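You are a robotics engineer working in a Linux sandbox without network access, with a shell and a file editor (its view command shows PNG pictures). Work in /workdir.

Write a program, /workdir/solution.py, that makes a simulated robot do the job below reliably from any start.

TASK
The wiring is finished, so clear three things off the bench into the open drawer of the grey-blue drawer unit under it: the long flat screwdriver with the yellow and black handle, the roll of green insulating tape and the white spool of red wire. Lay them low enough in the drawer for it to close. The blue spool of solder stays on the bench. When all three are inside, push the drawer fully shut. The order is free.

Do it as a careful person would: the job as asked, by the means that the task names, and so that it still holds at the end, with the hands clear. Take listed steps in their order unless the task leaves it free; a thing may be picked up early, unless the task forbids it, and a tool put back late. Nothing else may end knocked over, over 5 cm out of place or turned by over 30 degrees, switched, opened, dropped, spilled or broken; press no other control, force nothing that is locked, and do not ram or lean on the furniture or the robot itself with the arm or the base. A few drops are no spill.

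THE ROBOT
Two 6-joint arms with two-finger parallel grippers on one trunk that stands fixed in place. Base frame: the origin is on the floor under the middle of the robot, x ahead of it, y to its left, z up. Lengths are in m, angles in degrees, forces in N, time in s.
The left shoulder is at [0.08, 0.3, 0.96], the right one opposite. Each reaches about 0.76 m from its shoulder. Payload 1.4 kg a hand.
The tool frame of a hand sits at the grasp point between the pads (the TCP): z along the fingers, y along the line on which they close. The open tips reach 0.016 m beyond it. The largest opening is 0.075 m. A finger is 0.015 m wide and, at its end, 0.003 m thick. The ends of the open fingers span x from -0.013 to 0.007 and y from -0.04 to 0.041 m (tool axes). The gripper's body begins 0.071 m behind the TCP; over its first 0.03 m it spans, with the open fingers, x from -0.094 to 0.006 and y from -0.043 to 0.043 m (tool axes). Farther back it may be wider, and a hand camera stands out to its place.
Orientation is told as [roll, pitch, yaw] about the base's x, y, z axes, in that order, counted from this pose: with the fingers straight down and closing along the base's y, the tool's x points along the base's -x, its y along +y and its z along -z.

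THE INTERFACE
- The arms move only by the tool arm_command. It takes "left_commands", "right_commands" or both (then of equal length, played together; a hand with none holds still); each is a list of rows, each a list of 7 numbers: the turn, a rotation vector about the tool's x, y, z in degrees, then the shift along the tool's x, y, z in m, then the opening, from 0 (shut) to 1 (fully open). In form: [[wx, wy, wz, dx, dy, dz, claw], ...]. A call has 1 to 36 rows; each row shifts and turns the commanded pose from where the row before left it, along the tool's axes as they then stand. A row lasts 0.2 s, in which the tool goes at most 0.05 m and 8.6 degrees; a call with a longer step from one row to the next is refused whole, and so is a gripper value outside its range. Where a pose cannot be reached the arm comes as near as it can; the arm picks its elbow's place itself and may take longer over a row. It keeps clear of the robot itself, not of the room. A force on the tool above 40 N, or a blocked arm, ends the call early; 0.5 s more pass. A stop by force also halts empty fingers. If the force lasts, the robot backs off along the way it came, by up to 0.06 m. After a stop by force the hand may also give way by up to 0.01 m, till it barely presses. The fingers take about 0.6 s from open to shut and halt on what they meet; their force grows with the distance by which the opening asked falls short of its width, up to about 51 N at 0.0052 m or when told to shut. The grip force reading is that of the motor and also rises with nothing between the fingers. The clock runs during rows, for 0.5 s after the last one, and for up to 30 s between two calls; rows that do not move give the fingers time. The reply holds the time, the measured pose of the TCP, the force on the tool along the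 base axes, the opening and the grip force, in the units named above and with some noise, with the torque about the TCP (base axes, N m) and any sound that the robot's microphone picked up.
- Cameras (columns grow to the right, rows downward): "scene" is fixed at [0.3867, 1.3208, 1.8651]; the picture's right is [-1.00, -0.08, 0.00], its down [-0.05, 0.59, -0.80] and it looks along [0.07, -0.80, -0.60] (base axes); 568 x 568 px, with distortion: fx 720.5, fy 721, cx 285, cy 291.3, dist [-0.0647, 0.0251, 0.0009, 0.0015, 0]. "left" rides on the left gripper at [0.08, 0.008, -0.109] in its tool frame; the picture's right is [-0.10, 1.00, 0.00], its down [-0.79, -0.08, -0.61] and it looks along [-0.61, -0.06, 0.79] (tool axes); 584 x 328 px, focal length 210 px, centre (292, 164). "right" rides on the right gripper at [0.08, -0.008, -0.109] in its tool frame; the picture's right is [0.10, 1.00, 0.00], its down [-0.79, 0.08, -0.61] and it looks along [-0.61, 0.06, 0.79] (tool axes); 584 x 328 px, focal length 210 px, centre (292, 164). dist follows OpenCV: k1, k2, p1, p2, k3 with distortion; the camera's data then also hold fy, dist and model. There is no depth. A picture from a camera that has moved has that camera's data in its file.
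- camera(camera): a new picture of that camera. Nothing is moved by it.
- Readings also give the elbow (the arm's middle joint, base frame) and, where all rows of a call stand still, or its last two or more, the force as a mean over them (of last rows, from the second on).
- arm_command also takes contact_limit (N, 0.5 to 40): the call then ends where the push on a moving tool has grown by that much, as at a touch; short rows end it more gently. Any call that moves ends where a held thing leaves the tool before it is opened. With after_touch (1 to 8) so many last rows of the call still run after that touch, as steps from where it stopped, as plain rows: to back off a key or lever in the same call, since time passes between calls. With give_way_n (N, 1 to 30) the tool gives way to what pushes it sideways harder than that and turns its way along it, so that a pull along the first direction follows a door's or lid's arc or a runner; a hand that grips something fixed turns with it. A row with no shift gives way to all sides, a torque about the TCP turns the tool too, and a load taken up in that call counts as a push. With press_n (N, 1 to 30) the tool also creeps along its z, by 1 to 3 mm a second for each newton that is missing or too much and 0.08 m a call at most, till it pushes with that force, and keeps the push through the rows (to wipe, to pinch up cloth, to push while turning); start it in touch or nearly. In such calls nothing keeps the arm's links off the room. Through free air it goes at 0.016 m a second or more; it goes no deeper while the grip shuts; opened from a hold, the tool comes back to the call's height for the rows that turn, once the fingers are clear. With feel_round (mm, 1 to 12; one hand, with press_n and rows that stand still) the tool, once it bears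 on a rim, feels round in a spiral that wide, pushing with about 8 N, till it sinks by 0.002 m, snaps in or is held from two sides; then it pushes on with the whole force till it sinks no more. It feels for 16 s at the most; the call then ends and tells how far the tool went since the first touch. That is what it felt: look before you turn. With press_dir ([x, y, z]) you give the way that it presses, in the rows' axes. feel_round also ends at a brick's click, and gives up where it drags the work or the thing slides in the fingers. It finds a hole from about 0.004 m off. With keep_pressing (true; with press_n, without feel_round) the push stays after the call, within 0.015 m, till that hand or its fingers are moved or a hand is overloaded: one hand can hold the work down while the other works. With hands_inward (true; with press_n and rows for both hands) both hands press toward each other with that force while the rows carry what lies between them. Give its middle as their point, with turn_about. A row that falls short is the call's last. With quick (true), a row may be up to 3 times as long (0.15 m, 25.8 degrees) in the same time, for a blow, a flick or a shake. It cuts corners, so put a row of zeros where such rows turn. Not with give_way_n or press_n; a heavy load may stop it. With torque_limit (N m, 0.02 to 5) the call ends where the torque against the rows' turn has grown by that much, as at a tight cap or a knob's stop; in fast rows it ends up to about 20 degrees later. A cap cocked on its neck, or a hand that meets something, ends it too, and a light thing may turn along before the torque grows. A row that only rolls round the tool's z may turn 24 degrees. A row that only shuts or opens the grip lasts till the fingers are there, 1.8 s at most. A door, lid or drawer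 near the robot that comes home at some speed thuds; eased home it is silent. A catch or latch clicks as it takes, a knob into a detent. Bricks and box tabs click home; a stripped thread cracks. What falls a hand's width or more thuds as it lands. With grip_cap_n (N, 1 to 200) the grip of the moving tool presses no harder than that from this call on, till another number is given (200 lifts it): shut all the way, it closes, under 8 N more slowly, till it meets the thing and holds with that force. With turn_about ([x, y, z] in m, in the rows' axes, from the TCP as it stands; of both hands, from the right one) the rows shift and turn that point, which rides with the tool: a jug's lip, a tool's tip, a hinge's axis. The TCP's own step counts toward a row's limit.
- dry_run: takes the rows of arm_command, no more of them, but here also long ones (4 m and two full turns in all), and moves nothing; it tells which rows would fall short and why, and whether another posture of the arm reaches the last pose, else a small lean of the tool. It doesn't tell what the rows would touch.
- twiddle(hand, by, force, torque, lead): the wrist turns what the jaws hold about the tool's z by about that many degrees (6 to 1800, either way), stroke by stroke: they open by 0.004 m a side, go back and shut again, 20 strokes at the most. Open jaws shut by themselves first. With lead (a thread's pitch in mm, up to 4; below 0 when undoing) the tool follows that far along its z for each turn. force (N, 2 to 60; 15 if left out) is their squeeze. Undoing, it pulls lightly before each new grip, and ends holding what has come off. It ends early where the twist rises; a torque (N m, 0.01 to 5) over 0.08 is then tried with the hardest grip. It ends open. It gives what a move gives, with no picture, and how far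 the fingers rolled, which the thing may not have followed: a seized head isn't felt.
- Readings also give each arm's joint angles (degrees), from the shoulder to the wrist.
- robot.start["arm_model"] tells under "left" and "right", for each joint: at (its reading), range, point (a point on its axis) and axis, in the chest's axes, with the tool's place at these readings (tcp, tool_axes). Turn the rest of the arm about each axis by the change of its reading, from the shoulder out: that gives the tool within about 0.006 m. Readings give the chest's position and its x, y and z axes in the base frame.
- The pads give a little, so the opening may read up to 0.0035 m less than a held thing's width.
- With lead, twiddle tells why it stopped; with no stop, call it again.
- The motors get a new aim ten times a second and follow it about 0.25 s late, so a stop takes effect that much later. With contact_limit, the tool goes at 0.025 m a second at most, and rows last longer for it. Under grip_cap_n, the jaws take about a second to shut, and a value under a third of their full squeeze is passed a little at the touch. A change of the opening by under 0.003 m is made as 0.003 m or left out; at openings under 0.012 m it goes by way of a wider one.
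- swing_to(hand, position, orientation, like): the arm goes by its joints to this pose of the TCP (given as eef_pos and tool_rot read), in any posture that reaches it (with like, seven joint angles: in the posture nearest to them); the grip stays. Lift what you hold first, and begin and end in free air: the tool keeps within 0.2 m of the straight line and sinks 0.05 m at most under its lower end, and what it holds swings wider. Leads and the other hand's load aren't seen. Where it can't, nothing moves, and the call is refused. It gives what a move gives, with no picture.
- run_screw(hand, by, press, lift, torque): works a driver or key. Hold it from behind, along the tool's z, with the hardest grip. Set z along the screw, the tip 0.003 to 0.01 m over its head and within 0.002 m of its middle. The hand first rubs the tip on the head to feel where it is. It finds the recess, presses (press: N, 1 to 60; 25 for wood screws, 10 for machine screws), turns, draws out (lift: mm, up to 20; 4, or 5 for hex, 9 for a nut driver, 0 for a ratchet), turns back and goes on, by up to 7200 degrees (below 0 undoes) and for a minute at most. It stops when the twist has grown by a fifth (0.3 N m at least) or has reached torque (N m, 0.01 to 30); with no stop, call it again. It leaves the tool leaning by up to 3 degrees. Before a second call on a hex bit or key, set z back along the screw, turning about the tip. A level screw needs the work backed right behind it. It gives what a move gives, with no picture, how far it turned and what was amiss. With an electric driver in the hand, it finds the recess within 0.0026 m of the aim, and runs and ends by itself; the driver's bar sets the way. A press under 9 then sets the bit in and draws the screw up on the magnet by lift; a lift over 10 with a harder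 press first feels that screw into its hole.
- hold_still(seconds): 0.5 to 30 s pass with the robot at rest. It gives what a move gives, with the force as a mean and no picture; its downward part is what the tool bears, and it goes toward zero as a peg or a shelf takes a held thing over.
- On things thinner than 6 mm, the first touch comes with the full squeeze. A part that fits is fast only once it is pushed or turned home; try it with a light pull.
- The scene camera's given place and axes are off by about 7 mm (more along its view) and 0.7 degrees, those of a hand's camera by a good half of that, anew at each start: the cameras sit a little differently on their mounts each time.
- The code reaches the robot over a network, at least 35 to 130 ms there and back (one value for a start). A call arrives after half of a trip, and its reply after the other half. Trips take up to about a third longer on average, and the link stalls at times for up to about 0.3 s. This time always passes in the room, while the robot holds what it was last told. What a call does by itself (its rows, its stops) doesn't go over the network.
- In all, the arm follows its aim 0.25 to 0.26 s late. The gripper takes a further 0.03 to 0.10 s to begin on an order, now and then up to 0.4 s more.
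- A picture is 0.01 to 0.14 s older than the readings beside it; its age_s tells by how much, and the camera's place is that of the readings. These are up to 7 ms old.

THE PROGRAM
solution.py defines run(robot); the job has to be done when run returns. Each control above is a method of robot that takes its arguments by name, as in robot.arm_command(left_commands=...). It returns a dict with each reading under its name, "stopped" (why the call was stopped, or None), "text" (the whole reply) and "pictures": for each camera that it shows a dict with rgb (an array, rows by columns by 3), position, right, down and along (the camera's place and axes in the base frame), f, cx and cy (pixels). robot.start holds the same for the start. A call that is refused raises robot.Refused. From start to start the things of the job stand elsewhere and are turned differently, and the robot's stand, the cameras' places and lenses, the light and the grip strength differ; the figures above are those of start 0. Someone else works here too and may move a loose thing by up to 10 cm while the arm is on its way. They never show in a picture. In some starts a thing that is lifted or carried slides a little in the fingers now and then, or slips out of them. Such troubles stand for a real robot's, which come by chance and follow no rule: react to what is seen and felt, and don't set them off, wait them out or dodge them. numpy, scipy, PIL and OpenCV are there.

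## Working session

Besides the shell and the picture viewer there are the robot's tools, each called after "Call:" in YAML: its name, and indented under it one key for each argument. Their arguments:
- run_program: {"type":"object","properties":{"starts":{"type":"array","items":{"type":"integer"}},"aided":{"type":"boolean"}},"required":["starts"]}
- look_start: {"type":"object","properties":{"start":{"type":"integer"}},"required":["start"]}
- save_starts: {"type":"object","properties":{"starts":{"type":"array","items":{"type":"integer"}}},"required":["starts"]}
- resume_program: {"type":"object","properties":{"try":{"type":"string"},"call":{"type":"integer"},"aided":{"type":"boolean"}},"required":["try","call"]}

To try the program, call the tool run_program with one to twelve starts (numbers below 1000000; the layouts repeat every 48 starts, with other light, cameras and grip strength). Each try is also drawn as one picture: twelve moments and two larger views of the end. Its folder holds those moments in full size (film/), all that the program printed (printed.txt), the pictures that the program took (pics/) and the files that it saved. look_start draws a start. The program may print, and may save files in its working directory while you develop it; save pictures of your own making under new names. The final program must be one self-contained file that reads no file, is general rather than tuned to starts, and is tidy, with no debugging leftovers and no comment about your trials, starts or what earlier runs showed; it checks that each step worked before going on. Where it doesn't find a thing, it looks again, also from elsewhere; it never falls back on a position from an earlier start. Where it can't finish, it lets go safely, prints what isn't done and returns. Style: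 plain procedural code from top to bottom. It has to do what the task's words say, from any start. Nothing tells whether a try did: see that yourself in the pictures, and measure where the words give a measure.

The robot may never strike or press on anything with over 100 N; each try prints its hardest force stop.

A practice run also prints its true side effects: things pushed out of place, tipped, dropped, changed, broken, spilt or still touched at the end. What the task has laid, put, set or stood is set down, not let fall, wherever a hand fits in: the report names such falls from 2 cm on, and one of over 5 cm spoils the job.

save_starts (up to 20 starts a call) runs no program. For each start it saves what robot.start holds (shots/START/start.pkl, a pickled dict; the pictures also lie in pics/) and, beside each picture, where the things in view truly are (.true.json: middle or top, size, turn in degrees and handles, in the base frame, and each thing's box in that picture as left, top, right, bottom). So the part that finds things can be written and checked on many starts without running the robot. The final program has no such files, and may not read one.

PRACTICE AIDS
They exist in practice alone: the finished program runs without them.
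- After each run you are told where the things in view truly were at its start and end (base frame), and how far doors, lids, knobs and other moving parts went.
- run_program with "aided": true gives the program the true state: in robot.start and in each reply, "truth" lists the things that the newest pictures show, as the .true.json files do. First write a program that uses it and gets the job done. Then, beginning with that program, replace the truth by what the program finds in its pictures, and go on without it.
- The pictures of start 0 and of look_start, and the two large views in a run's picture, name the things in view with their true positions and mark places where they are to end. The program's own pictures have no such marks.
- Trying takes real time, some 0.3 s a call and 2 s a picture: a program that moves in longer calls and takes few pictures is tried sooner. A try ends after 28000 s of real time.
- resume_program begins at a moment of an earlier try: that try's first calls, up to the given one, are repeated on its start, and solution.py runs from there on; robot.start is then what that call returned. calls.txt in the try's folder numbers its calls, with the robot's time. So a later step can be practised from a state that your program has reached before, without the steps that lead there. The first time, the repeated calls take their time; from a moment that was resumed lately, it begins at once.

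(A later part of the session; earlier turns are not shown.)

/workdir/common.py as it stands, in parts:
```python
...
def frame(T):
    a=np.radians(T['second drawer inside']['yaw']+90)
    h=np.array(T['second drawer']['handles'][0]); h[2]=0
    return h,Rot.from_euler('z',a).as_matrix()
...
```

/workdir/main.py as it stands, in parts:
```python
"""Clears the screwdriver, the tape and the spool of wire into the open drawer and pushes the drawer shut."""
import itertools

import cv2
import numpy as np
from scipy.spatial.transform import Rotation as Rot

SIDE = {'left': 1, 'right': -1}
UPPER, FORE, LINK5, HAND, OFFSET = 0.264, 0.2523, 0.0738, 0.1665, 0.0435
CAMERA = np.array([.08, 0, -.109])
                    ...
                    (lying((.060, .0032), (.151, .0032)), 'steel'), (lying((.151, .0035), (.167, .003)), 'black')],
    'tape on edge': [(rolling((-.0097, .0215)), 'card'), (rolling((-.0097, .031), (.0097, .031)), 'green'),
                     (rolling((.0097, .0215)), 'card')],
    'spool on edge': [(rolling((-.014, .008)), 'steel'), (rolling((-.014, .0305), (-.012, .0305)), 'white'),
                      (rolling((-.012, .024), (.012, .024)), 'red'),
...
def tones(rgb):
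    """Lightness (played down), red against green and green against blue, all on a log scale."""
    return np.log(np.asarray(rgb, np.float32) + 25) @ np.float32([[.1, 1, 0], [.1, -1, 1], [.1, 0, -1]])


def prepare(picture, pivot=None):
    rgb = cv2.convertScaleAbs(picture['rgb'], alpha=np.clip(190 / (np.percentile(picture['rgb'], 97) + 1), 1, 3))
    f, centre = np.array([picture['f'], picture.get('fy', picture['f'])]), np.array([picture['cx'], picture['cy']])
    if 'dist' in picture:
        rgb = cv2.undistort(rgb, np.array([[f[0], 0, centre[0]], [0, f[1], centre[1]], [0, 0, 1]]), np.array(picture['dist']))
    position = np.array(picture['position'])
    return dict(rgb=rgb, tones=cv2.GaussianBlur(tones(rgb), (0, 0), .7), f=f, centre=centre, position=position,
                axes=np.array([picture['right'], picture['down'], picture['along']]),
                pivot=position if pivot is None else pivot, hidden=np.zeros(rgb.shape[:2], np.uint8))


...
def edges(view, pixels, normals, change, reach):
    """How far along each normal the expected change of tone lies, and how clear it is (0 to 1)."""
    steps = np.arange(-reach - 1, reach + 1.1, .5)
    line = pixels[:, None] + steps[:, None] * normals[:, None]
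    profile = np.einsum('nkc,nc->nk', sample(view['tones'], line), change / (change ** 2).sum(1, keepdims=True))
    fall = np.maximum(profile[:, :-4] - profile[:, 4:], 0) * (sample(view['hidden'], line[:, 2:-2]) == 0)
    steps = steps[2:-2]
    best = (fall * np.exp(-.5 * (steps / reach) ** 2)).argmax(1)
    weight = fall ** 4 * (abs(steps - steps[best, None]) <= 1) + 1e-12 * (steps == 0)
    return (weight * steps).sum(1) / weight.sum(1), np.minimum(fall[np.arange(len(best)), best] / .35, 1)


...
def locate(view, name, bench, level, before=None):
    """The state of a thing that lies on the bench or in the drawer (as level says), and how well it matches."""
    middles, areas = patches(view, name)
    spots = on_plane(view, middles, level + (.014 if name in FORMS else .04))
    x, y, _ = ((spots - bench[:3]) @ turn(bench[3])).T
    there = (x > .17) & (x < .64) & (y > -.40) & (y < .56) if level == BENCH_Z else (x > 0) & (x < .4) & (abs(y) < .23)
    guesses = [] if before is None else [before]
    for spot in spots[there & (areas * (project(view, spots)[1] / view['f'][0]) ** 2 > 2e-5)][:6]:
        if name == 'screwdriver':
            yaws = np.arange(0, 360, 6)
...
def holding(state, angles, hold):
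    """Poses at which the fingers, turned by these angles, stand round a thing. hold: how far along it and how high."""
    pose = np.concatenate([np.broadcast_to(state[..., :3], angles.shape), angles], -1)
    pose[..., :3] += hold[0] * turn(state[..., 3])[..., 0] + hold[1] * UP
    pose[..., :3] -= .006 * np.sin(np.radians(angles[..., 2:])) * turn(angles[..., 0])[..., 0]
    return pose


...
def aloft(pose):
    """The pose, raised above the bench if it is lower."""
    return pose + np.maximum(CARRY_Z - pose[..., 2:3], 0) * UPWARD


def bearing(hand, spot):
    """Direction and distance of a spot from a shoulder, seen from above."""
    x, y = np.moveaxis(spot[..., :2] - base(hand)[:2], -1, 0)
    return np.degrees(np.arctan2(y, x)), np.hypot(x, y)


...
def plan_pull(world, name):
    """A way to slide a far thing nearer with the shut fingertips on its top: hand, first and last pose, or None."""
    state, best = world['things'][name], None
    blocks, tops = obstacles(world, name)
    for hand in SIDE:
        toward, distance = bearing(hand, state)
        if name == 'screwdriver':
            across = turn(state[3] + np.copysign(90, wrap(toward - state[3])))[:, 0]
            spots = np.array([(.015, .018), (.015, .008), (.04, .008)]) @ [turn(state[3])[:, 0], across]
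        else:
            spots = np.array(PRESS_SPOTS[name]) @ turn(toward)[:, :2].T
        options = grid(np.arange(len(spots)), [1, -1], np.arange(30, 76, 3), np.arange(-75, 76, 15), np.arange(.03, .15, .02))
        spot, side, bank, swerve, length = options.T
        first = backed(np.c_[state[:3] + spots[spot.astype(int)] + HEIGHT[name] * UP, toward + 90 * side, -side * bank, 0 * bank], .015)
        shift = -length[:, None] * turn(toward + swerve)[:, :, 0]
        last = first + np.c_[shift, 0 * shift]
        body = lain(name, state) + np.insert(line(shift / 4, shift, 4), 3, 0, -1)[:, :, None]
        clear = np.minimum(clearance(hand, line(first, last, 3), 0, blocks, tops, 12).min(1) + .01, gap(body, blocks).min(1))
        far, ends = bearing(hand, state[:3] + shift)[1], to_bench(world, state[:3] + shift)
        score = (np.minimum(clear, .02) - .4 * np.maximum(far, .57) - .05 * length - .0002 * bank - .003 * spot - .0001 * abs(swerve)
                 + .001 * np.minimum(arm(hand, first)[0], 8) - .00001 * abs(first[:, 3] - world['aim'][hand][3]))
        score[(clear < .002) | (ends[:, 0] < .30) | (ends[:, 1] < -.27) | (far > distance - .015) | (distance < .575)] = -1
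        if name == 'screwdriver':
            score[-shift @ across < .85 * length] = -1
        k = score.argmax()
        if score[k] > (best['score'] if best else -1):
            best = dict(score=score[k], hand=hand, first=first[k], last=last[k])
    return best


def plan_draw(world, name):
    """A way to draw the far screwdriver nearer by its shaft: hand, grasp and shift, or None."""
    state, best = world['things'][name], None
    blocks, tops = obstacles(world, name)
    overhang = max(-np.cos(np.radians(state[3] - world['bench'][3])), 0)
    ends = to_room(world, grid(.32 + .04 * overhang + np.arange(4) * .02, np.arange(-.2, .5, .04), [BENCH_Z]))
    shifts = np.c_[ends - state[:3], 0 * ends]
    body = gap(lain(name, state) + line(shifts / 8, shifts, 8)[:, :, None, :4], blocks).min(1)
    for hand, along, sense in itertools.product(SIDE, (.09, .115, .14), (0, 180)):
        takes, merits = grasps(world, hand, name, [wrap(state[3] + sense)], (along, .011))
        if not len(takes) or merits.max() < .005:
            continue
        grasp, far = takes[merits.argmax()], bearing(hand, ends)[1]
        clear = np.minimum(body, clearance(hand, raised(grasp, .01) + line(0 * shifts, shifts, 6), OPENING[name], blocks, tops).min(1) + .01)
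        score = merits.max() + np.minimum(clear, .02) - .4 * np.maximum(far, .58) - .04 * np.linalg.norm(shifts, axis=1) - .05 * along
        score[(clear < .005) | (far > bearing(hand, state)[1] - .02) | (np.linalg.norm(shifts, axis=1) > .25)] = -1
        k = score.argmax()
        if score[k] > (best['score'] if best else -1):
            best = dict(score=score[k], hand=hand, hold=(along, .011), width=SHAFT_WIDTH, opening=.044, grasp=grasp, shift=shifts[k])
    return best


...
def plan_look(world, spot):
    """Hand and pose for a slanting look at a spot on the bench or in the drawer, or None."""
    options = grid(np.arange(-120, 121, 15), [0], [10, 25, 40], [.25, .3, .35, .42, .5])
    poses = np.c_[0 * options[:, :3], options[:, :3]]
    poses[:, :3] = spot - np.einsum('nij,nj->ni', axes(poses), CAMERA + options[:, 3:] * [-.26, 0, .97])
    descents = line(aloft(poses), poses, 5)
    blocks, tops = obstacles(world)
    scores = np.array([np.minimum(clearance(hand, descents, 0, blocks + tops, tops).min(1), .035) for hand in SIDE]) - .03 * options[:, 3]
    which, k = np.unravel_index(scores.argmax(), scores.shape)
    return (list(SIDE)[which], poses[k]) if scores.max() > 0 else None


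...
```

```bash
cd /workdir && cp main.py old_main.py && cat > f1.py <<'E'
"""Clears the screwdriver, the tape and the spool of wire into the open drawer and pushes the drawer shut.

The furniture and the things are found by fitting their outlines to the pictures. Each move is picked from a grid of
candidates by its clearance and the arm's reach, and is corrected by the hand's camera on the way.

A pose of a hand is (x, y, z, heading, bank, tilt); tilt leans the fingers toward the heading, bank to the side.
A state of a thing is (x, y, z of its support, yaw, and the camera's own error in tip about x and y).
Lengths are in m and angles in degrees.
"""
import itertools

import cv2
import numpy as np
from scipy.spatial.transform import Rotation as Rot

UP = np.array([0, 0, 1.])
UPWARD = np.array([0, 0, 1, 0, 0, 0])

# The robot. Boxes are (low corner, high corner).
SIDE = {'left': 1, 'right': -1}
UPPER_ARM, FOREARM, WRIST_LINK, HAND_LENGTH, HAND_OFFSET = .264, .2523, .0738, .1665, .0435
FINGERS_DOWN = np.diag([-1., 1, -1])
FULL_OPENING = .075
CAMERA = np.array([.08, 0, -.109])
FINGER_SECTIONS = [(.016, -.006, .0007, .0027), (-.012, -.029, .0013, .0085),
                   (-.045, -.07, .002, .027), (-.066, -.09, .002, .028)]
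TRUNK = [((-.075, -.44, .78), (.174, .44, .85)), ((-.09, -.09, 0), (.09, .09, .8))]

# The furniture, in the bench's frame: the origin lies on the ground under the open drawer's handle, x points inward.
BENCH_Z, FLOOR_Z, TRAVEL = .85, .503, .25
UNIT_BELOW = ((.290, -.211, .05), (.75, .211, .575))
UNIT_ABOVE = ((.288, -.211, .575), (.75, .211, .695))
DRAWER_FLOOR = ((.070, -.1655, .495), (.476, .1655, FLOOR_Z))
DRAWER_WALLS = [((.057, -.178, .495), (.476, -.1655, .546)), ((.057, .1655, .495), (.476, .178, .546)),
                ((.057, -.178, .495), (.070, .178, .546))]
DRAWER_FRONT = ((.0405, -.206, .469), (.057, .206, .572))
HANDLE = ((-.006, -.085, .513), (.041, .085, .527))
HANDLE_ABOVE = ((.244, -.085, .619), (.29, .085, .633))
BENCH_TOP = ((.245, -.331, .829), (.92, 1.20, BENCH_Z))
BACK_OF_BENCH = ((.56, -.331, BENCH_Z), (.92, 1.20, .90))
FURNITURE = [(UNIT_BELOW, 'blue'), *((box, 'pale') for box in [DRAWER_FLOOR] + DRAWER_WALLS),
             (DRAWER_FRONT, 'blue'), (UNIT_ABOVE, 'blue'), (BENCH_TOP, 'wood')]

# The things, in each form in which they can lie. A part is a colour and (place along the axis, radius) pairs.
FORMS = {'tape': ['tape', 'tape on edge'], 'spool': ['spool', 'spool on edge'], 'screwdriver': ['screwdriver']}
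FLAT = ('tape', 'spool')
PARTS = {
    'tape': [('green', (0, .031), (.0195, .031)), ('card', (.0195, .0215))],
    'spool': [('white', (0, .0305), (.002, .0305)), ('red', (.002, .024), (.026, .024)),
              ('white', (.026, .0305), (.028, .0305)), ('steel', (.028, .008))],
    'screwdriver': [('yellow', (-.043, .008), (-.041, .0146), (-.029, .0163)),
                    ('black', (-.029, .0163), (.009, .016), (.035, .0123)),
                    ('yellow', (.035, .0123), (.055, .0136), (.060, .009)),
                    ('steel', (.060, .0032), (.151, .0032)), ('black', (.151, .0035), (.167, .003))],
    'tape on edge': [('card', (-.0097, .0215)), ('green', (-.0097, .031), (.0097, .031)), ('card', (.0097, .0215))],
    'spool on edge': [('steel', (-.014, .008)), ('white', (-.014, .0305), (-.012, .0305)),
                      ('red', (-.012, .024), (.012, .024)),
                      ('white', (.012, .0305), (.014, .0305)), ('steel', (.014, .008))]}
HEIGHT = {'tape': .019, 'spool': .028, 'screwdriver': .031}
WIDTH = {'tape': .062, 'spool': .061, 'screwdriver': .032, 'tape on edge': .019, 'spool on edge': .028}
SHAFT_WIDTH = .0064
COLOURS = dict(ground=(95, 95, 92), wood=(225, 190, 158), blue=(68, 82, 100), pale=(155, 155, 158),
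               green=(60, 140, 65), card=(205, 180, 145), red=(90, 28, 28), white=(210, 210, 210),
               yellow=(232, 202, 75), black=(58, 58, 60), steel=(125, 120, 120))
HUE_AND_SATURATION = {'tape': (105, 150, .35), 'spool': (-14, 11, .42), 'screwdriver': (42, 68, .38)}

# How they are handled.
OPENING = {name: min(width + .024, FULL_OPENING) for name, width in WIDTH.items()}
GRIP_N = {'tape': 25, 'spool': 25, 'screwdriver': 35}
CORNERS = {'tape': (.15, .118, FLOOR_Z), 'spool': (.15, -.118, FLOOR_Z)}
PRESS_SPOTS = {'tape': [(.027, 0), (0, .026), (0, -.026)], 'spool': [(.012, 0), (0, 0), (-.012, 0), (-.021, 0)]}
SEARCH_SPOTS = [(.4, .06, BENCH_Z), (.4, .34, BENCH_Z), (.4, -.2, BENCH_Z), (.18, -.08, FLOOR_Z), (.18, .08, FLOOR_Z)]
BOWS = [-.6, -.45, -.32, -.22, -.14, -.07, 0, .07, .14, .22, .32, .45]
CARRY_Z, HOVER, GOOD_PLAN = .925, .08, .021
ROUNDS, RETRIES = 40, 6


# Geometry

def wrap(angle):
    return (angle + 180) % 360 - 180


def turn(yaw):
    return Rot.from_rotvec(np.multiply.outer(yaw, UP), degrees=True).as_matrix()


def grid(*values):
    """All combinations of the values, one in each row."""
    return np.stack(np.meshgrid(*values, indexing='ij'), -1).reshape(-1, len(values)).astype(float)


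def line(a, b, count):
    return np.linspace(a, b, count, axis=-2)


def axes(pose):
    """The tool's axes, as columns, at each pose."""
    angles = (pose[..., 3:] * [1, 1, -1]).reshape(-1, 3)
    return Rot.from_euler('ZXY', angles, degrees=True).as_matrix().reshape(pose.shape[:-1] + (3, 3)) @ FINGERS_DOWN


def raised(pose, height):
    return pose + height * UPWARD


def backed(pose, distance):
    """The pose, drawn back along the fingers."""
    return np.concatenate([pose[..., :3] - distance * axes(pose)[..., 2], pose[..., 3:]], -1)


def hovering(grasp):
    return raised(backed(grasp, HOVER), .02)


def aloft(pose):
    """The pose, raised above the bench if it is lower."""
    return raised(pose, np.maximum(CARRY_Z - pose[..., 2:3], 0))


def level_step(yaw, distance):
    """The change of pose that goes so far in a level direction."""
    return np.r_[distance * turn(yaw)[:, 0], 0, 0, 0]


def shoulder(hand):
    """The point about which an arm swings."""
    return np.array([.06, .3 * SIDE[hand], .96])


def bearing(hand, spot):
    """Direction and distance of a spot from a shoulder, seen from above."""
    x, y = np.moveaxis(spot[..., :2] - shoulder(hand)[:2], -1, 0)
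    return np.degrees(np.arctan2(y, x)), np.hypot(x, y)


def to_room(bench, points):
    return bench[:3] + points @ turn(bench[3]).T


def to_bench(bench, points):
    return (points - bench[:3]) @ turn(bench[3])


def box_points(low, high):
    """Points along the edges of a box."""
    corners = np.array(list(itertools.product(*zip(low, high))))
    return np.vstack([np.linspace(a, b, 40) for a, b in itertools.combinations(corners, 2) if (a != b).sum() == 1])


def rings(*profile):
    """Points on circles round the z axis, one for each (z, radius)."""
    a = np.linspace(0, 2 * np.pi, 48, endpoint=False)
    return np.vstack([np.c_[r * np.cos(a), r * np.sin(a), z + 0 * a] for z, r in profile])


def lying(name, points):
    """Points round the z axis, laid as the thing lies on its support. Unless it is flat, its axis goes along x."""
    if name in FLAT:
        return points
    dip, height = (1.5, .0165) if name == 'screwdriver' else (0, .031)
    return points[:, [2, 0, 1]] @ Rot.from_euler('y', -dip, degrees=True).as_matrix() + height * UP


def thing(name):
    """The thing of which this name is a form."""
    return name.split()[0]


def stored(state):
    return state[2] < (BENCH_Z + FLOOR_Z) / 2


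def shifted(name, a, b):
    """How far apart two states of a thing are, its turn counted in where it matters."""
    return np.linalg.norm((a - b)[:2]) + (0 if name in FLAT else .001 * abs(wrap(a[3] - b[3])))


# Seeing

def tones(rgb):
    """Lightness (played down), red against green and green against blue, all on a log scale."""
    return np.log(np.asarray(rgb, np.float32) + 25) @ np.float32([[.1, 1, 0], [.1, -1, 1], [.1, 0, -1]])


def prepare(picture, pivot=None):
    """A brightened, undistorted view. The camera's error is taken as a tip about the pivot, or else about itself."""
    rgb = cv2.convertScaleAbs(picture['rgb'], alpha=np.clip(190 / (np.percentile(picture['rgb'], 97) + 1), 1, 3))
    f, centre = np.array([picture['f'], picture.get('fy', picture['f'])]), np.array([picture['cx'], picture['cy']])
    if 'dist' in picture:
        matrix = np.array([[f[0], 0, centre[0]], [0, f[1], centre[1]], [0, 0, 1]])
        rgb = cv2.undistort(rgb, matrix, np.array(picture['dist']))
    position = np.array(picture['position'])
    return dict(rgb=rgb, tones=cv2.GaussianBlur(tones(rgb), (0, 0), .7), hidden=np.zeros(rgb.shape[:2], np.uint8),
                f=f, centre=centre, axes=np.array([picture['right'], picture['down'], picture['along']]),
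                position=position, fixed=pivot is None, pivot=position if pivot is None else pivot)


def project(view, points):
    """Pixels and depths of points."""
    local = (points - view['position']) @ view['axes'].T
    return view['centre'] + view['f'] * local[..., :2] / np.maximum(local[..., 2:], 1e-3), local[..., 2]


def on_plane(view, pixels, z):
    """The points at this height that show at these pixels."""
    ray = np.insert((pixels - view['centre']) / view['f'], 2, 1, 1) @ view['axes']
    return view['position'] + ray * (z - view['position'][2]) / np.minimum(ray[:, 2:], -1e-3)


def sample(image, pixels):
    pixels = np.float32(pixels)
    return cv2.remap(image, pixels[..., 0], pixels[..., 1], cv2.INTER_LINEAR, borderMode=cv2.BORDER_REPLICATE)


def shown(view, points, state):
    """Pixels and depths of a model's points when it is in this state."""
    tip = Rot.from_rotvec([state[4], state[5], 0], degrees=True).as_matrix()
    return project(view, (points @ turn(state[3]).T + state[:3] - view['pivot']) @ tip + view['pivot'])


def outline(view, parts, state, ground):
    """Visible points on the outlines of convex parts (the farthest first), their normals and the change of tone."""
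    height, width = view['hidden'].shape
    labels, pieces = np.zeros((height, width), np.uint8), [np.zeros((0, 8))]
    for label, (points, _) in enumerate(parts, 1):
        pixels, depth = shown(view, points, state)
        points, pixels, depth = points[depth > .04], pixels[depth > .04], depth[depth > .04]
        if len(points) < 3:
            continue
        hull = cv2.convexHull(np.float32(pixels), returnPoints=False)[:, 0]
        cv2.fillConvexPoly(labels, np.int32(pixels[hull] * 8), label, shift=3)
        following = np.roll(hull, -1)
        side = pixels[following] - pixels[hull]
        length = np.linalg.norm(side, axis=1) + 1e-9
        marks = np.arange(.5, length.sum() - .5, np.clip(length.sum() / 60, 2, 8))
        spot = np.interp(marks, np.r_[0, length.cumsum()], np.arange(len(hull) + 1))
        k, share = spot.astype(int), spot[:, None] % 1
        near, far = (1 - share) / depth[hull[k], None], share / depth[following[k], None]
        pieces.append(np.c_[(points[hull[k]] * near + points[following[k]] * far) / (near + far),
                            pixels[hull[k]] + share * side[k],
                            side[k, ::-1] * [1, -1] / length[k, None], label + 0 * k])
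    rows = np.vstack(pieces)
    rows = rows[((rows[:, 3:5] > 3) & (rows[:, 3:5] < [width - 4, height - 4])).all(1)]
    points, pixels, normals, label = rows[:, :3], rows[:, 3:5], rows[:, 5:7], rows[:, 7]
    inner, outer = (tuple(np.int32(pixels + way * normals + .5).T[::-1]) for way in (-1, 2))
    palette = tones([COLOURS[ground]] + [COLOURS[colour] for _, colour in parts])
    change = palette[labels[inner]] - palette[labels[outer]]
    keep = (labels[inner] == label) & (labels[outer] < label) & change.any(1) & (view['hidden'][outer] == 0)
    return points[keep], normals[keep], change[keep]


def edges(view, pixels, normals, change, span):
    """How far along each normal the expected change of tone lies, and how clear it is (0 to 1)."""
    steps = np.arange(-span - 1, span + 1.1, .5)
    probes = pixels[:, None] + steps[:, None] * normals[:, None]
    profile = np.einsum('nkc,nc->nk', sample(view['tones'], probes), change / (change ** 2).sum(1, keepdims=True))
    fall = np.maximum(profile[:, :-4] - profile[:, 4:], 0) * (sample(view['hidden'], probes[:, 2:-2]) == 0)
    steps = steps[2:-2]
    best = (fall * np.exp(-.5 * (steps / span) ** 2)).argmax(1)
    weight = fall ** 4 * (abs(steps - steps[best, None]) <= 1) + 1e-12 * (steps == 0)
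    return (weight * steps).sum(1) / weight.sum(1), np.minimum(fall[np.arange(len(best)), best] / .35, 1)


def fit(view, parts, guess, spread, ground, spans):
    """Moves a model onto the picture's edges. Gives its state, the share of outline found and the outline's size."""
    state, guess, spread = np.array(guess, float), np.array(guess, float), np.array(spread)
    for span in spans:
        points, normals, change = outline(view, parts, state, ground)
        if len(points) < 12:
            return state, 0, 0
        pixels = shown(view, points, state)[0]
        shift, clear = edges(view, pixels, normals, change, span)
        for _ in range(4):
            now = shown(view, points, state)[0]
            miss = ((now - pixels) * normals).sum(1) - shift
            slope = np.stack([((shown(view, points, state + step)[0] - now) * normals).sum(1) * 100
                              for step in np.diag(spread) / 100], 1)
            weight = clear ** 2 / (1 + (miss / (.3 * span)) ** 2) * min(1, 60 / len(points))
            state -= spread * np.linalg.solve(slope.T @ (slope * weight[:, None]) + np.eye(6),
                                              slope.T @ (miss * weight) + (state - guess) / spread)
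    return state, np.mean(clear * (abs(miss) < .6 * span)), len(points)


def fingers(width, sections):
    """The corners of both fingers in the tool's frame. A section is (z, x of the back, y of both faces)."""
    return [np.array([[x, side * (width / 2 + y), z] for z, back, *ys in sections for x in (back, .007) for y in ys])
            for side in (1, -1)]


def mount_error(picture, pose, width):
    """How far a hand's camera is off its given place (tool axes), judged by the fingertips, and how sure that is."""
    tips = [(points @ axes(pose).T, 'black') for points in fingers(width, FINGER_SECTIONS[:2])]
    spread = [.003, .003, .003, .001, .001, .001]
    state, found, _ = fit(prepare(picture), tips, [*pose[:3], 0, 0, 0], spread, 'wood', (12, 8, 5, 3, 2))
    return (state - pose)[:3] @ axes(pose), found * (1 if width > .05 else .9)


def hand_view(picture, pose, width, mount):
    """The view from a hand's camera, with its place corrected and the gripper masked out."""
    view = prepare(picture, pose[:3])
    view['position'] = view['position'] - axes(pose) @ mount
    for points in fingers(width, FINGER_SECTIONS) + [box_points((-.094, -.045, -.085), (.007, .045, -.064))]:
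        pixels = project(view, points @ axes(pose).T + pose[:3])[0]
        cv2.fillConvexPoly(view['hidden'], cv2.convexHull(np.int32(pixels)), 1)
    view['hidden'] = cv2.dilate(view['hidden'], np.ones((7, 7)))
    return view


def rough_furniture(views):
    """The furniture's likeliest state in each of 14 lanes, from pairs of a bright point and a darker one beside it."""
    pairs = [[(.28, y, BENCH_Z), (.19, y, BENCH_Z)] for y in (-.29, -.22, .25, .35, .45)]
    pairs += [[(x, -.295, BENCH_Z), (x, -.385, BENCH_Z)] for x in (.28, .36, .44, .52)]
    pairs += [[(.28, y, BENCH_Z), (.29, y, .67)] for y in (-.14, 0, .14)]
    pairs += [[(.12, y, .53), (.0, y, .53)] for y in (-.12, .12)]
    pairs += [[(x, .13 * side, .53), (x, .23 * side, .53)] for x in (.11, .18) for side in (1, -1)]
    shifts = grid(np.arange(-.42, .41, .02), np.arange(.05, .55, .02), [0])[:, [1, 0, 2]]
    yaws = np.arange(-69, 70, 3)
    scores = np.zeros((len(shifts), len(yaws)))
    for view, (k, yaw) in itertools.product(views, enumerate(yaws)):
        pixels, depth = project(view, shifts[:, None] + np.reshape(pairs, (-1, 3)) @ turn(yaw).T)
        inside = (pixels > 0).all(2) & (pixels < view['hidden'].shape[::-1]).all(2)
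        seen = inside & (depth > .05) & (sample(view['hidden'], pixels) == 0)
        tone = sample(view['tones'], pixels) @ [3, 1, 1]
        scores[:, k] += ((np.clip(tone[:, ::2] - tone[:, 1::2], -1, .7) - .25) * seen[:, ::2] * seen[:, 1::2]).sum(1)
    states = np.stack(np.broadcast_arrays(*shifts.T[..., None], yaws, 0, 0), -1).reshape(14, -1, 6)
    return states[np.arange(14), scores.reshape(14, -1).argmax(1)]


def fit_furniture(view, guess):
    parts = [(box_points(*box), colour) for box, colour in FURNITURE]
    spread = [.03, .03, .007, 2, .7, .7] if view['fixed'] else [.03, .03, .008, 4, 3, 3]
    return fit(view, parts, guess, spread, 'ground', (20, 14, 10, 7, 5, 3, 2))


def find_furniture(scene, near, wide):
    """The furniture's state, or None. Its place comes from the hands' near views, its turn from the scene camera."""
    guesses = rough_furniture([scene] + near + wide)
    fits = [max((fit_furniture(view, guess) for guess in guesses), key=lambda f: f[1] * f[2]) for view in near]
    middles = np.array([state[:3] + .15 * turn(state[3])[:, 0] for state, _, _ in fits]) * [1, 1, 0]
    weights = np.array([(found * count) ** 2 * (found > .55) for _, found, count in fits])
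    weights *= np.linalg.norm(middles - middles[weights.argmax()], axis=1) < .06
    if not weights.any():
        return None
    middle, yaw = np.average(middles, 0, weights), np.average([state[3] for state, _, _ in fits], 0, weights)
    state, found, _ = fit_furniture(scene, np.r_[middle - .15 * turn(yaw)[:, 0], yaw, 0, 0])
    if found > .35 and abs(state[3] - yaw) < 8:
        yaw = state[3]
    return np.r_[middle - .15 * turn(yaw)[:, 0], yaw, 0, 0]


def patches(view, name, bench, level):
    """The places on the bench or in the drawer that show the thing's telling colour, the largest first."""
    blurred = np.float32(cv2.GaussianBlur(view['rgb'], (0, 0), .7))
    hue, saturation, value = cv2.split(cv2.cvtColor(blurred, cv2.COLOR_RGB2HSV))
    low, high, least = HUE_AND_SATURATION[thing(name)]
    mask = ((hue - low) % 360 < high - low) & (saturation > least) & (saturation * value > 22)
    _, _, stats, middles = cv2.connectedComponentsWithStats(np.uint8(mask))
    order = [k for k in np.argsort(-stats[:, 4]) if k > 0 and stats[k, 4] >= 3]
    spots = on_plane(view, middles[order], level + (.014 if name in FORMS else .04))
    large = stats[order, 4] * (project(view, spots)[1] / view['f'][0]) ** 2 > 2e-5
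    near, far = ((.17, -.40), (.64, .56)) if level == BENCH_Z else ((0, -.23), (.4, .23))
    local = to_bench(bench, spots)[:, :2]
    return spots[large & (local > near).all(1) & (local < far).all(1)][:6]


def guesses_at(view, name, spot, before):
    """The ways (x, y, yaw) in which a thing may lie if its telling colour shows at a spot."""
    if name in FLAT:
        away = (spot - view['position'])[:2]
        return [np.r_[spot[:2] + away / np.linalg.norm(away) * (.018 if name == 'spool' else 0), 0]]
    if name != 'screwdriver':
        return [np.r_[spot[:2], yaw] for yaw in range(0, 180, 20)]
    yaws = np.arange(0, 360, 6)
    spokes = project(view, spot + turn(yaws)[:, None, :, 0] * np.linspace(.025, .06, 8)[:, None])[0]
    darkest = yaws[(sample(view['tones'], spokes)[..., 0] + sample(view['hidden'], spokes)).sum(1).argmin()]
    ways = [(darkest, -.038), (darkest - 180, .047)] + ([] if before is None else [(before[3], .047)])
    return [np.r_[spot[:2] - along * turn(yaw)[:2, 0], yaw] for yaw, along in ways]


def locate(view, name, bench, level, before=None):
    """The state of a thing that lies on the bench or in the drawer (as level says), and how well it matches."""
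    guesses = [] if before is None else [before[[0, 1, 3]]]
    guesses += [guess for spot in patches(view, name, bench, level) for guess in guesses_at(view, name, spot, before)]
    parts = [(lying(name, rings(*profile)), colour) for colour, *profile in PARTS[name]]
    spread = [.03, .03, .004 if name == 'screwdriver' else .007, 15, 3, 3]
    if view['fixed']:
        spread = [.03, .03, .001, 15, .01, .01]
    best = None, 0
    for x, y, yaw in guesses:
        to_camera = view['position'] - [x, y, level]
        order = 1 if name in FLAT or to_camera @ turn(yaw)[:, 0] >= 0 else -1
        scale = view['f'][0] / np.linalg.norm(to_camera)
        spans = np.geomspace(np.clip(.012 * scale, 4, 14), np.clip(.0022 * scale, 2, 4), 6).round()
        ground = 'wood' if level == BENCH_Z else 'pale'
        state, found, count = fit(view, parts[::order], [x, y, level, yaw, 0, 0], spread, ground, spans)
        found *= min(count / 50, 1)
        if before is not None and name not in FLAT and abs(wrap(state[3] - before[3])) > 135:
            if name == 'screwdriver':
                found *= .75
            else:
                state[3] = wrap(state[3] + 180)
        if found > best[1]:
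            best = state, found
    return best


E
cat > f2.py <<'E'
# Clearance. Moving bodies are sets of balls (x, y, z, radius), standing ones are upright blocks.

def arm(hand, pose, straightest=34):
    """Room left in the joints at each pose (degrees, below 0 when out of reach) and balls round wrist and forearm."""
    x, y, z = np.moveaxis(axes(pose), -1, 0)
    hub = pose[..., :3] - HAND_LENGTH * z - HAND_OFFSET * x
    span = hub - shoulder(hand)
    out = span * [1, 1, 0] / np.linalg.norm(span[..., :2], axis=-1, keepdims=True)
    pitch = np.arctan2((z * out).sum(-1), -z[..., 2])[..., None]
    motor = out * np.cos(pitch) + UP * np.sin(pitch)
    wrist = hub - WRIST_LINK * (out * np.sin(pitch) - UP * np.cos(pitch))
    r, h = ((wrist - shoulder(hand)) * out).sum(-1) - .02, wrist[..., 2] - shoulder(hand)[2]
    bend = np.arccos(np.clip((r * r + h * h - UPPER_ARM ** 2 - FOREARM ** 2) / (2 * UPPER_ARM * FOREARM), -1, 1))
    lean = np.arctan2(r, h) - np.arctan2(FOREARM * np.sin(bend), UPPER_ARM + FOREARM * np.cos(bend))
    elbow = shoulder(hand) + .02 * out + UPPER_ARM * (np.sin(lean)[..., None] * out + np.cos(lean)[..., None] * UP)
    roll = np.arctan2((y * motor).sum(-1), -(x * motor).sum(-1))
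    swing = np.arctan2(out[..., 1], out[..., 0])
    bend, lean, pitch, roll, swing = np.degrees([bend, lean, pitch[..., 0], roll, swing])
    room = np.min([bend - straightest, 145 - bend, 110 - lean, 110 - abs(roll), 110 - abs(swing),
                   82 - abs(166.25 - pitch - lean - bend)], axis=0)
    middles = [hub + .03 * motor, hub + .063 * motor, (hub + wrist) / 2, *np.linspace(wrist, elbow, 6)]
    return room, np.insert(np.stack(middles, -2), 3, .042, axis=-1)


def gripper(width):
    """Balls in the tool's frame that cover the fingers, the gripper's body and its camera."""
    chains = [np.linspace((-.0435, 0, -.105, .032), (-.0435, 0, -.17, .032), 3),
              np.linspace((0, 0, -.145, .009), (.06, 0, -.125, .009), 3), [(.087, 0, -.118, .024)]]
    for side in (1, -1):
        tip, root, body = side * (width / 2 + .002), side * (width / 2 + .023), side * .028
        chains += [np.linspace((.004, tip, .013, .003), (.002, root, -.06, .006), 5),
                   np.linspace((-.005, tip, .013, .003), (-.085, root, -.06, .006), 5),
                   np.linspace((-.02, root, -.06, .006), (-.06, root, -.06, .006), 2),
                   np.linspace((-.012, body, -.085, .018), (-.078, body, -.085, .018), 3)]
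    return np.vstack(chains)


def carried(pose, balls):
    """Balls that are given in the tool's frame, at each pose."""
    spots = pose[..., None, :3] + balls[..., :3] @ np.swapaxes(axes(pose), -1, -2)
    return np.concatenate([spots, np.broadcast_to(balls[..., 3:], spots.shape[:-1] + (1,))], -1)


def moved(balls, shifts):
    """The balls after each of these shifts."""
    return balls + np.insert(shifts[..., None, :3], 3, 0, -1)


def thing_balls(name, state):
    """Balls that cover a thing in each state. They swell toward the screwdriver's tip, which may droop in the grip."""
    if name == 'screwdriver':
        balls = np.vstack([np.linspace((-.028, 0, .016, .016), (.045, 0, .014, .014), 4),
                           np.linspace((.08, 0, .01, .006), (.164, 0, .022, .022), 5)])
    elif name in FLAT:
        balls = np.insert(rings((HEIGHT[name] / 2, .022))[::6], 3, .0095, axis=1)
    else:
        balls = np.insert(lying(name, rings((0, .031 - WIDTH[name] / 2)))[::6], 3, WIDTH[name] / 2, axis=1)
    return carried(state * [1, 1, 1, 1, 0, 0], balls * [-1, 1, -1, 1])


def block(state, box, rounding=0):
    """A box that is given in the frame of a state, as (middle, yaw, half sizes, radius of its upright edges)."""
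    middle = np.mean(box, 0)
    return np.r_[state[:3] + turn(state[3]) @ middle, state[3], box[1] - middle - [rounding, rounding, 0], rounding]


def thing_blocks(name, state):
    if name == 'screwdriver':
        return [block(state, ((-.044, -.017, 0), (.06, .017, .032)), .005),
                block(state, ((.06, -.004, 0), (.168, .004, .016)))]
    if name in FLAT:
        return [block(state, ((-.031, -.031, 0), (.031, .031, HEIGHT[name])), .031)]
    return [block(state, ((-WIDTH[name] / 2, -.031, 0), (WIDTH[name] / 2, .031, .062)))]


def obstacles(world, but=None, pushed=0):
    """Blocks that the whole hand keeps clear of (the trunk last), and the two tops that the fingertips may touch."""
    bench = world['bench']
    drawer = bench + level_step(bench[3], pushed)
    blocks = [block(bench, box) for box in (UNIT_BELOW, UNIT_ABOVE, HANDLE_ABOVE, BACK_OF_BENCH)]
    blocks += [block(drawer, box) for box in DRAWER_WALLS + [DRAWER_FRONT, HANDLE]]
    blocks += [part for name, state in world['things'].items() if name != but for part in thing_blocks(name, state)]
    blocks += [block(np.zeros(6), box) for box in TRUNK]
    return blocks, [block(bench, BENCH_TOP), block(drawer, DRAWER_FLOOR)]


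def gap(balls, blocks):
    """The least distance from each set of balls to any of the blocks."""
    x, y, z, radius = np.moveaxis(np.float32(balls), -1, 0)
    least = np.full(x.shape, 1, np.float32)
    for cx, cy, cz, yaw, hx, hy, hz, rounding in np.float32(blocks):
        c, s = np.cos(np.radians(yaw)), np.sin(np.radians(yaw))
        u, v, w = abs((x - cx) * c + (y - cy) * s) - hx, abs((y - cy) * c - (x - cx) * s) - hy, abs(z - cz) - hz
        flat = np.hypot(np.maximum(u, 0), np.maximum(v, 0)) + np.minimum(np.maximum(u, v), 0) - rounding
        distance = np.hypot(np.maximum(flat, 0), np.maximum(w, 0)) + np.minimum(np.maximum(flat, w), 0)
        least = np.minimum(least, distance)
    return (least - radius).min(-1)


def clearance(hand, pose, width, blocks, tops, straightest=34):
    """The least gap between arm and room at each pose (-1 out of reach), less an allowance for the hand's lean."""
    room, links = arm(hand, pose, straightest)
    balls = gripper(width)
    lever = np.linalg.norm(balls[:, :3] * [1, 0, 1], axis=1)
    balls[:, 3] += .06 * np.minimum(lever, .15)
    balls = np.concatenate([carried(pose[room > 0], balls[lever.argsort()]), links[room > 0]], -2)
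    result = np.full(room.shape, -1.)
    result[room > 0] = np.minimum(gap(balls, blocks), gap(balls[:, (lever < .05).sum():], tops))
    return result


# Planning

def holding(state, angles, hold):
    """Poses at which the fingers, turned by these angles, stand round a thing. hold: how far along it and how high."""
    pose = np.concatenate([np.broadcast_to(state[..., :3], angles.shape), angles], -1)
    pose[..., :3] += hold[0] * turn(state[..., 3])[..., 0] + hold[1] * UP
    pose[..., :3] -= .006 * np.sin(np.radians(angles[..., 2:])) * turn(angles[..., 0])[..., 0]
    return pose


def grasps(world, hand, name, sense, hold):
    """The best grasp of a thing for each tilt of the fingers, and their scores. sense: the heading from its axis."""
    state, (blocks, tops) = world['things'][name], obstacles(world, name)
    headings = np.arange(-150, 151, 10) if name in FLAT else [wrap(state[3] + sense)]
    banks = np.arange(-40, 41, 5) if name == 'screwdriver' else [0]
    poses = holding(state, grid(headings, banks, np.arange(5, 46, 5)), hold)
    clear = clearance(hand, line(backed(poses, HOVER), poses, 3), OPENING[name], blocks, tops).min(1)
    if stored(state):
        ascent = line(hovering(poses), aloft(hovering(poses)), 12)
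        clear = np.minimum(clear, clearance(hand, ascent, OPENING[name], blocks, tops).min(1))
        clear = np.minimum(clear, gap(moved(thing_balls(name, state), ascent - poses[:, None]), blocks + tops).min(1))
    heading, bank, tilt = poses[:, 3:].T
    score = (np.minimum(clear, .015) + .0004 * np.minimum(arm(hand, poses)[0], 15)
             - .00003 * abs(wrap(heading - bearing(hand, state)[0])) - .00001 * bank ** 2
             - .001 * np.maximum(abs(bank) - 25, 0) - .0003 * np.maximum(abs(tilt - 22) - 10, 0))
    groups = [np.flatnonzero((tilt == value) & (clear > .002)) for value in np.unique(tilt)]
    best = [group[score[group].argmax()] for group in groups if len(group)]
    return poses[best], score[best]


def way_in(bench, place, gate_x):
    """The four poses by which a hand comes from above the bench's edge down to a place in the drawer."""
    way = np.repeat(place[..., None, :], 4, -2)
    way[..., :2, :3] += (gate_x - to_bench(bench, place[..., :3])[..., None, :1]) * turn(bench[3])[:, 0]
    way[..., 2] += [.403, .093, .041, 0]
    return way


def plan_storing(world, hand, name, sense, hold):
    """The best grasp of a thing with a matching way into the drawer that leaves room for the others, or None."""
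    takes, merits = grasps(world, hand, name, sense, hold)
    if not len(takes):
        return None
    bench, (blocks, tops), long = world['bench'], obstacles(world, name), name == 'screwdriver'
    inside = [thing(other) for other, state in world['things'].items() if stored(state)]
    kept = [thing_blocks(other, np.r_[to_room(bench, np.array(spot)), 0])[0]
            for other, spot in CORNERS.items() if other not in inside + [thing(name)]]

    # Score each place (x, y, heading, bank, tilt) with the grasp that lets the thing come down most nearly level.
    options = grid(np.arange(.12, .225, .015), np.arange(-.12, .121, .02), np.arange(-140, 141, 10),
                   np.arange(-30, 31, 10) if long else [-10, 0, 10], np.arange(0, 46, 5))
    misfit = abs(options[:, 4:] - takes[:, 5])
    pairing = np.where(misfit > (10 if long else 20), -1, merits - (.0008 if long else .0004) * misfit)
    score = pairing.max(1) - (.00005 if long else .0003) * abs(options[:, 3])
    if not long:
        score -= .15 * np.linalg.norm(options[:, :2] - CORNERS[thing(name)][:2], axis=1)

    # Keep the best places at which the thing and the hand fit.
    states = np.c_[to_room(bench, np.insert(options[:, :2], 2, FLOOR_Z, 1)), options[:, 2] - sense, 0 * options[:, :2]]
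    places = holding(states, options[:, 2:], hold)
    fits = np.full(len(options), -1.)
    k = np.flatnonzero((score > -.5) & (arm(hand, places)[0] > 0))
    fits[k] = gap(thing_balls(name, states[k]), blocks + kept)
    k = k[fits[k] > .004]
    fits[k] = np.minimum(fits[k] + .004, clearance(hand, places[k], OPENING[name], blocks, tops))
    k = k[np.argsort(-(score + np.minimum(fits, .025))[k])[:120]]
    if not len(k):
        return None

    # Add the clearance on the way down to each.
    ways = np.stack([way_in(bench, places[k], x) for x in (.09, .12, .15)], 1)
    top, gate, above, _ = np.moveaxis(ways, 2, 0)
    steps = np.concatenate([line(top, gate, 10), line(gate, above, 4)[:, :, 1:]], 2)
    load = moved(thing_balls(name, states[k])[:, None, None], steps - places[k, None, None])
    passing = np.minimum(clearance(hand, steps, OPENING[name], blocks, tops), gap(load, blocks + tops) + .004).min(2)
    clear = np.minimum(fits[k], passing.max(1))
    total = score[k] + np.minimum(clear, .025)
    n = total.argmax()
    if clear[n] < .004:
        return None
    return dict(score=total[n], hand=hand, hold=hold, width=WIDTH[name], opening=OPENING[name],
                grasp=takes[pairing[k[n]].argmax()], way=ways[n, passing[n].argmax()], state=states[k[n]])


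def best_storing(world, name):
    """The best plan of either hand for storing a thing, or None."""
    if name in FLAT:
        senses, holds = [0], [(0, .019)]
    elif name == 'screwdriver':
        senses, holds = [0, 180], [(.012, .019)]
    else:
        senses, holds = [90, -90], [(0, .05), (0, .062)]
    plans = [plan_storing(world, hand, name, *grip) for hand, *grip in itertools.product(SIDE, senses, holds)]
    return max(filter(None, plans), key=lambda p: p['score'] + .003 * (p['hand'] == world['busy']), default=None)


def plan_pull(world, name):
    """A way to slide a far thing nearer with the shut fingertips on its top: hand, first and last pose, or None."""
    state, (blocks, tops), best = world['things'][name], obstacles(world, name), None
    for hand in SIDE:
        toward, distance = bearing(hand, state)
        across = turn(state[3] + np.copysign(90, wrap(toward - state[3])))[:, 0]
        if name == 'screwdriver':
            spots = np.array([(.015, .018), (.015, .008), (.04, .008)]) @ [turn(state[3])[:, 0], across]
        else:
            spots = np.array(PRESS_SPOTS[name]) @ turn(toward)[:, :2].T
        spot, side, bank, swerve, length = grid(np.arange(len(spots)), [1, -1], np.arange(30, 76, 3),
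                                                np.arange(-75, 76, 15), np.arange(.03, .15, .02)).T
        tips = state[:3] + spots[spot.astype(int)] + HEIGHT[name] * UP
        first = backed(np.c_[tips, toward + 90 * side, -side * bank, 0 * bank], .015)
        shift = -length[:, None] * turn(toward + swerve)[:, :, 0]
        last = first + np.c_[shift, 0 * shift]
        clear = np.minimum(clearance(hand, line(first, last, 3), 0, blocks, tops, 12).min(1) + .01,
                           gap(moved(thing_balls(name, state), line(shift / 4, shift, 4)), blocks).min(1))
        far, ends = bearing(hand, state[:3] + shift)[1], to_bench(world['bench'], state[:3] + shift)
        score = (np.minimum(clear, .02) + .001 * np.minimum(arm(hand, first)[0], 8) - .4 * np.maximum(far, .57)
                 - .05 * length - .0002 * bank - .003 * spot - .0001 * abs(swerve)
                 - .00001 * abs(first[:, 3] - world['aim'][hand][3]))
        score[(clear < .002) | (ends[:, :2] < [.30, -.27]).any(1) | (far > distance - .015) | (distance < .575)] = -1
        if name == 'screwdriver':
            score[-shift @ across < .85 * length] = -1
        k = score.argmax()
        if score[k] > (best['score'] if best else -1):
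            best = dict(score=score[k], hand=hand, first=first[k], last=last[k])
    return best


def plan_draw(world, name):
    """A way to draw the far screwdriver nearer by its shaft: hand, grasp and shift, or None."""
    state, (blocks, tops), best = world['things'][name], obstacles(world, name), None
    overhang = max(-np.cos(np.radians(state[3] - world['bench'][3])), 0)
    ends = grid(.32 + .04 * overhang + np.arange(4) * .02, np.arange(-.2, .5, .04), [BENCH_Z])
    ends = to_room(world['bench'], ends)
    shifts = np.c_[ends - state[:3], 0 * ends]
    length = np.linalg.norm(shifts, axis=1)
    body = gap(moved(thing_balls(name, state), line(shifts / 8, shifts, 8)), blocks).min(1)
    for hand, along, sense in itertools.product(SIDE, (.09, .115, .14), (0, 180)):
        takes, merits = grasps(world, hand, name, sense, (along, .011))
        if not len(takes) or merits.max() < .005:
            continue
        grasp, far = takes[merits.argmax()], bearing(hand, ends)[1]
        paths = raised(grasp, .01) + line(0 * shifts, shifts, 6)
        clear = np.minimum(body, clearance(hand, paths, OPENING[name], blocks, tops).min(1) + .01)
        score = merits.max() + np.minimum(clear, .02) - .4 * np.maximum(far, .58) - .04 * length - .05 * along
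        score[(clear < .005) | (far > bearing(hand, state)[1] - .02) | (length > .25)] = -1
        k = score.argmax()
        if score[k] > (best['score'] if best else -1):
            best = dict(score=score[k], hand=hand, hold=(along, .011), width=SHAFT_WIDTH, opening=.044,
                        grasp=grasp, shift=shifts[k])
    return best


def plan_push(world, hands):
    """Hand and poses for pushing the drawer's front with the shut fingertips, beside its handle, or None."""
    yaw, best = world['bench'][3], None
    options = grid([-.14, .14], [-120, -105, -90, -75, 75, 90, 105, 120],
                   [-12, -6, 0, 15, 30, 45], [0, 15, 30], [45, 55, 65], [0, 15, 30])
    y, heading, first_bank, first_tilt, last_bank, last_tilt = options.T
    tips = to_room(world['bench'], np.c_[DRAWER_FRONT[0][0] + 0 * y, y, .542 + 0 * y])
    first = backed(np.c_[tips, yaw + heading, -np.sign(heading) * first_bank, first_tilt], .016)
    last = backed(np.c_[tips, yaw + heading, -np.sign(heading) * last_bank, last_tilt], .016) + level_step(yaw, TRAVEL)
    start = first - level_step(yaw, .035)
    for hand in hands:
        clear = clearance(hand, line(aloft(start), start, 9), 0, *obstacles(world)).min(1)
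        for share in np.linspace(0, 1, 5):
            blocks, tops = obstacles(world, pushed=share * TRAVEL)
            here = clearance(hand, first + share * (last - first), 0, blocks[-len(TRUNK):], blocks + tops)
            clear = np.minimum(clear, here + .015 * (1 - share))
        room = arm(hand, line(first, last, 5))[0].min(1)
        pointing = (axes(first) + axes(last))[:, :, 2] @ turn(yaw)[:, 0]
        score = np.minimum(clear, .02) + .0007 * np.minimum(room, 15) + .01 * pointing
        k = score.argmax()
        if clear[k] > 0 and score[k] > (best['score'] if best else -1):
            best = dict(score=score[k], hand=hand, start=start[k], first=first[k], last=last[k])
    return best


def plan_look(world, spot):
    """Hand and pose for a slanting look at a spot on the bench or in the drawer, or None."""
    options = grid(np.arange(-120, 121, 15), [0], [10, 25, 40], [.25, .3, .35, .42, .5])
    poses, distance = np.c_[0 * options[:, :3], options[:, :3]], options[:, 3]
    poses[:, :3] = spot - np.einsum('nij,nj->ni', axes(poses), CAMERA + distance[:, None] * [-.26, 0, .97])
    blocks, tops = obstacles(world)
    clear = [clearance(hand, line(aloft(poses), poses, 5), 0, blocks + tops, tops).min(1) for hand in SIDE]
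    scores = np.minimum(clear, .035) - .03 * distance
    which, k = np.unravel_index(scores.argmax(), scores.shape)
    return (list(SIDE)[which], poses[k]) if scores.max() > 0 else None


def route(world, hand, goal, load=None):
    """A curve from the hand's aim to a pose, within reach and clear of the room. A load stays over bench and drawer."""
    start, share = world['aim'][hand], np.linspace(0, 1, 17)[:, None]
    bows = grid(BOWS, BOWS, [0, .06, .14], [-.5, 0, .5])
    middles = (start + goal) / 2 + np.c_[bows[:, :3], bows[:, 3:] * (goal - start)[3:]]
    paths = (1 - share) ** 2 * start + 2 * share * (1 - share) * middles[:, None] + share ** 2 * goal
    room = arm(hand, paths)[0]
    length = np.linalg.norm(np.diff(paths[..., :3], axis=1), axis=2).sum(1)
    cost = length + .02 * abs(bows[:, 3]) + .1 * bows[:, 2] + (np.maximum(14 - room, 0) ** 2).mean(1) / 100
    if load is not None:
        x, y, _ = np.moveaxis(to_bench(world['bench'], paths[..., :3]), -1, 0)
        cost += np.mean(~((x > .28) & (y > -.29) | (x > .085) & (abs(y) < .135)), 1)
    k = np.argsort(cost)[:200]
    blocks, tops = obstacles(world)
    clear = np.where(room[k] > 0, clearance(hand, paths[k], FULL_OPENING, blocks + tops, tops), .02)
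    if load is not None:
        clear = np.minimum(clear, gap(carried(paths[k], load), blocks + tops))
    return paths[k[np.argmin(cost[k] + (np.maximum(.035 - clear, 0) ** 2).mean(1) * 4000)], 1:]


E
```

```text
(no output)
```

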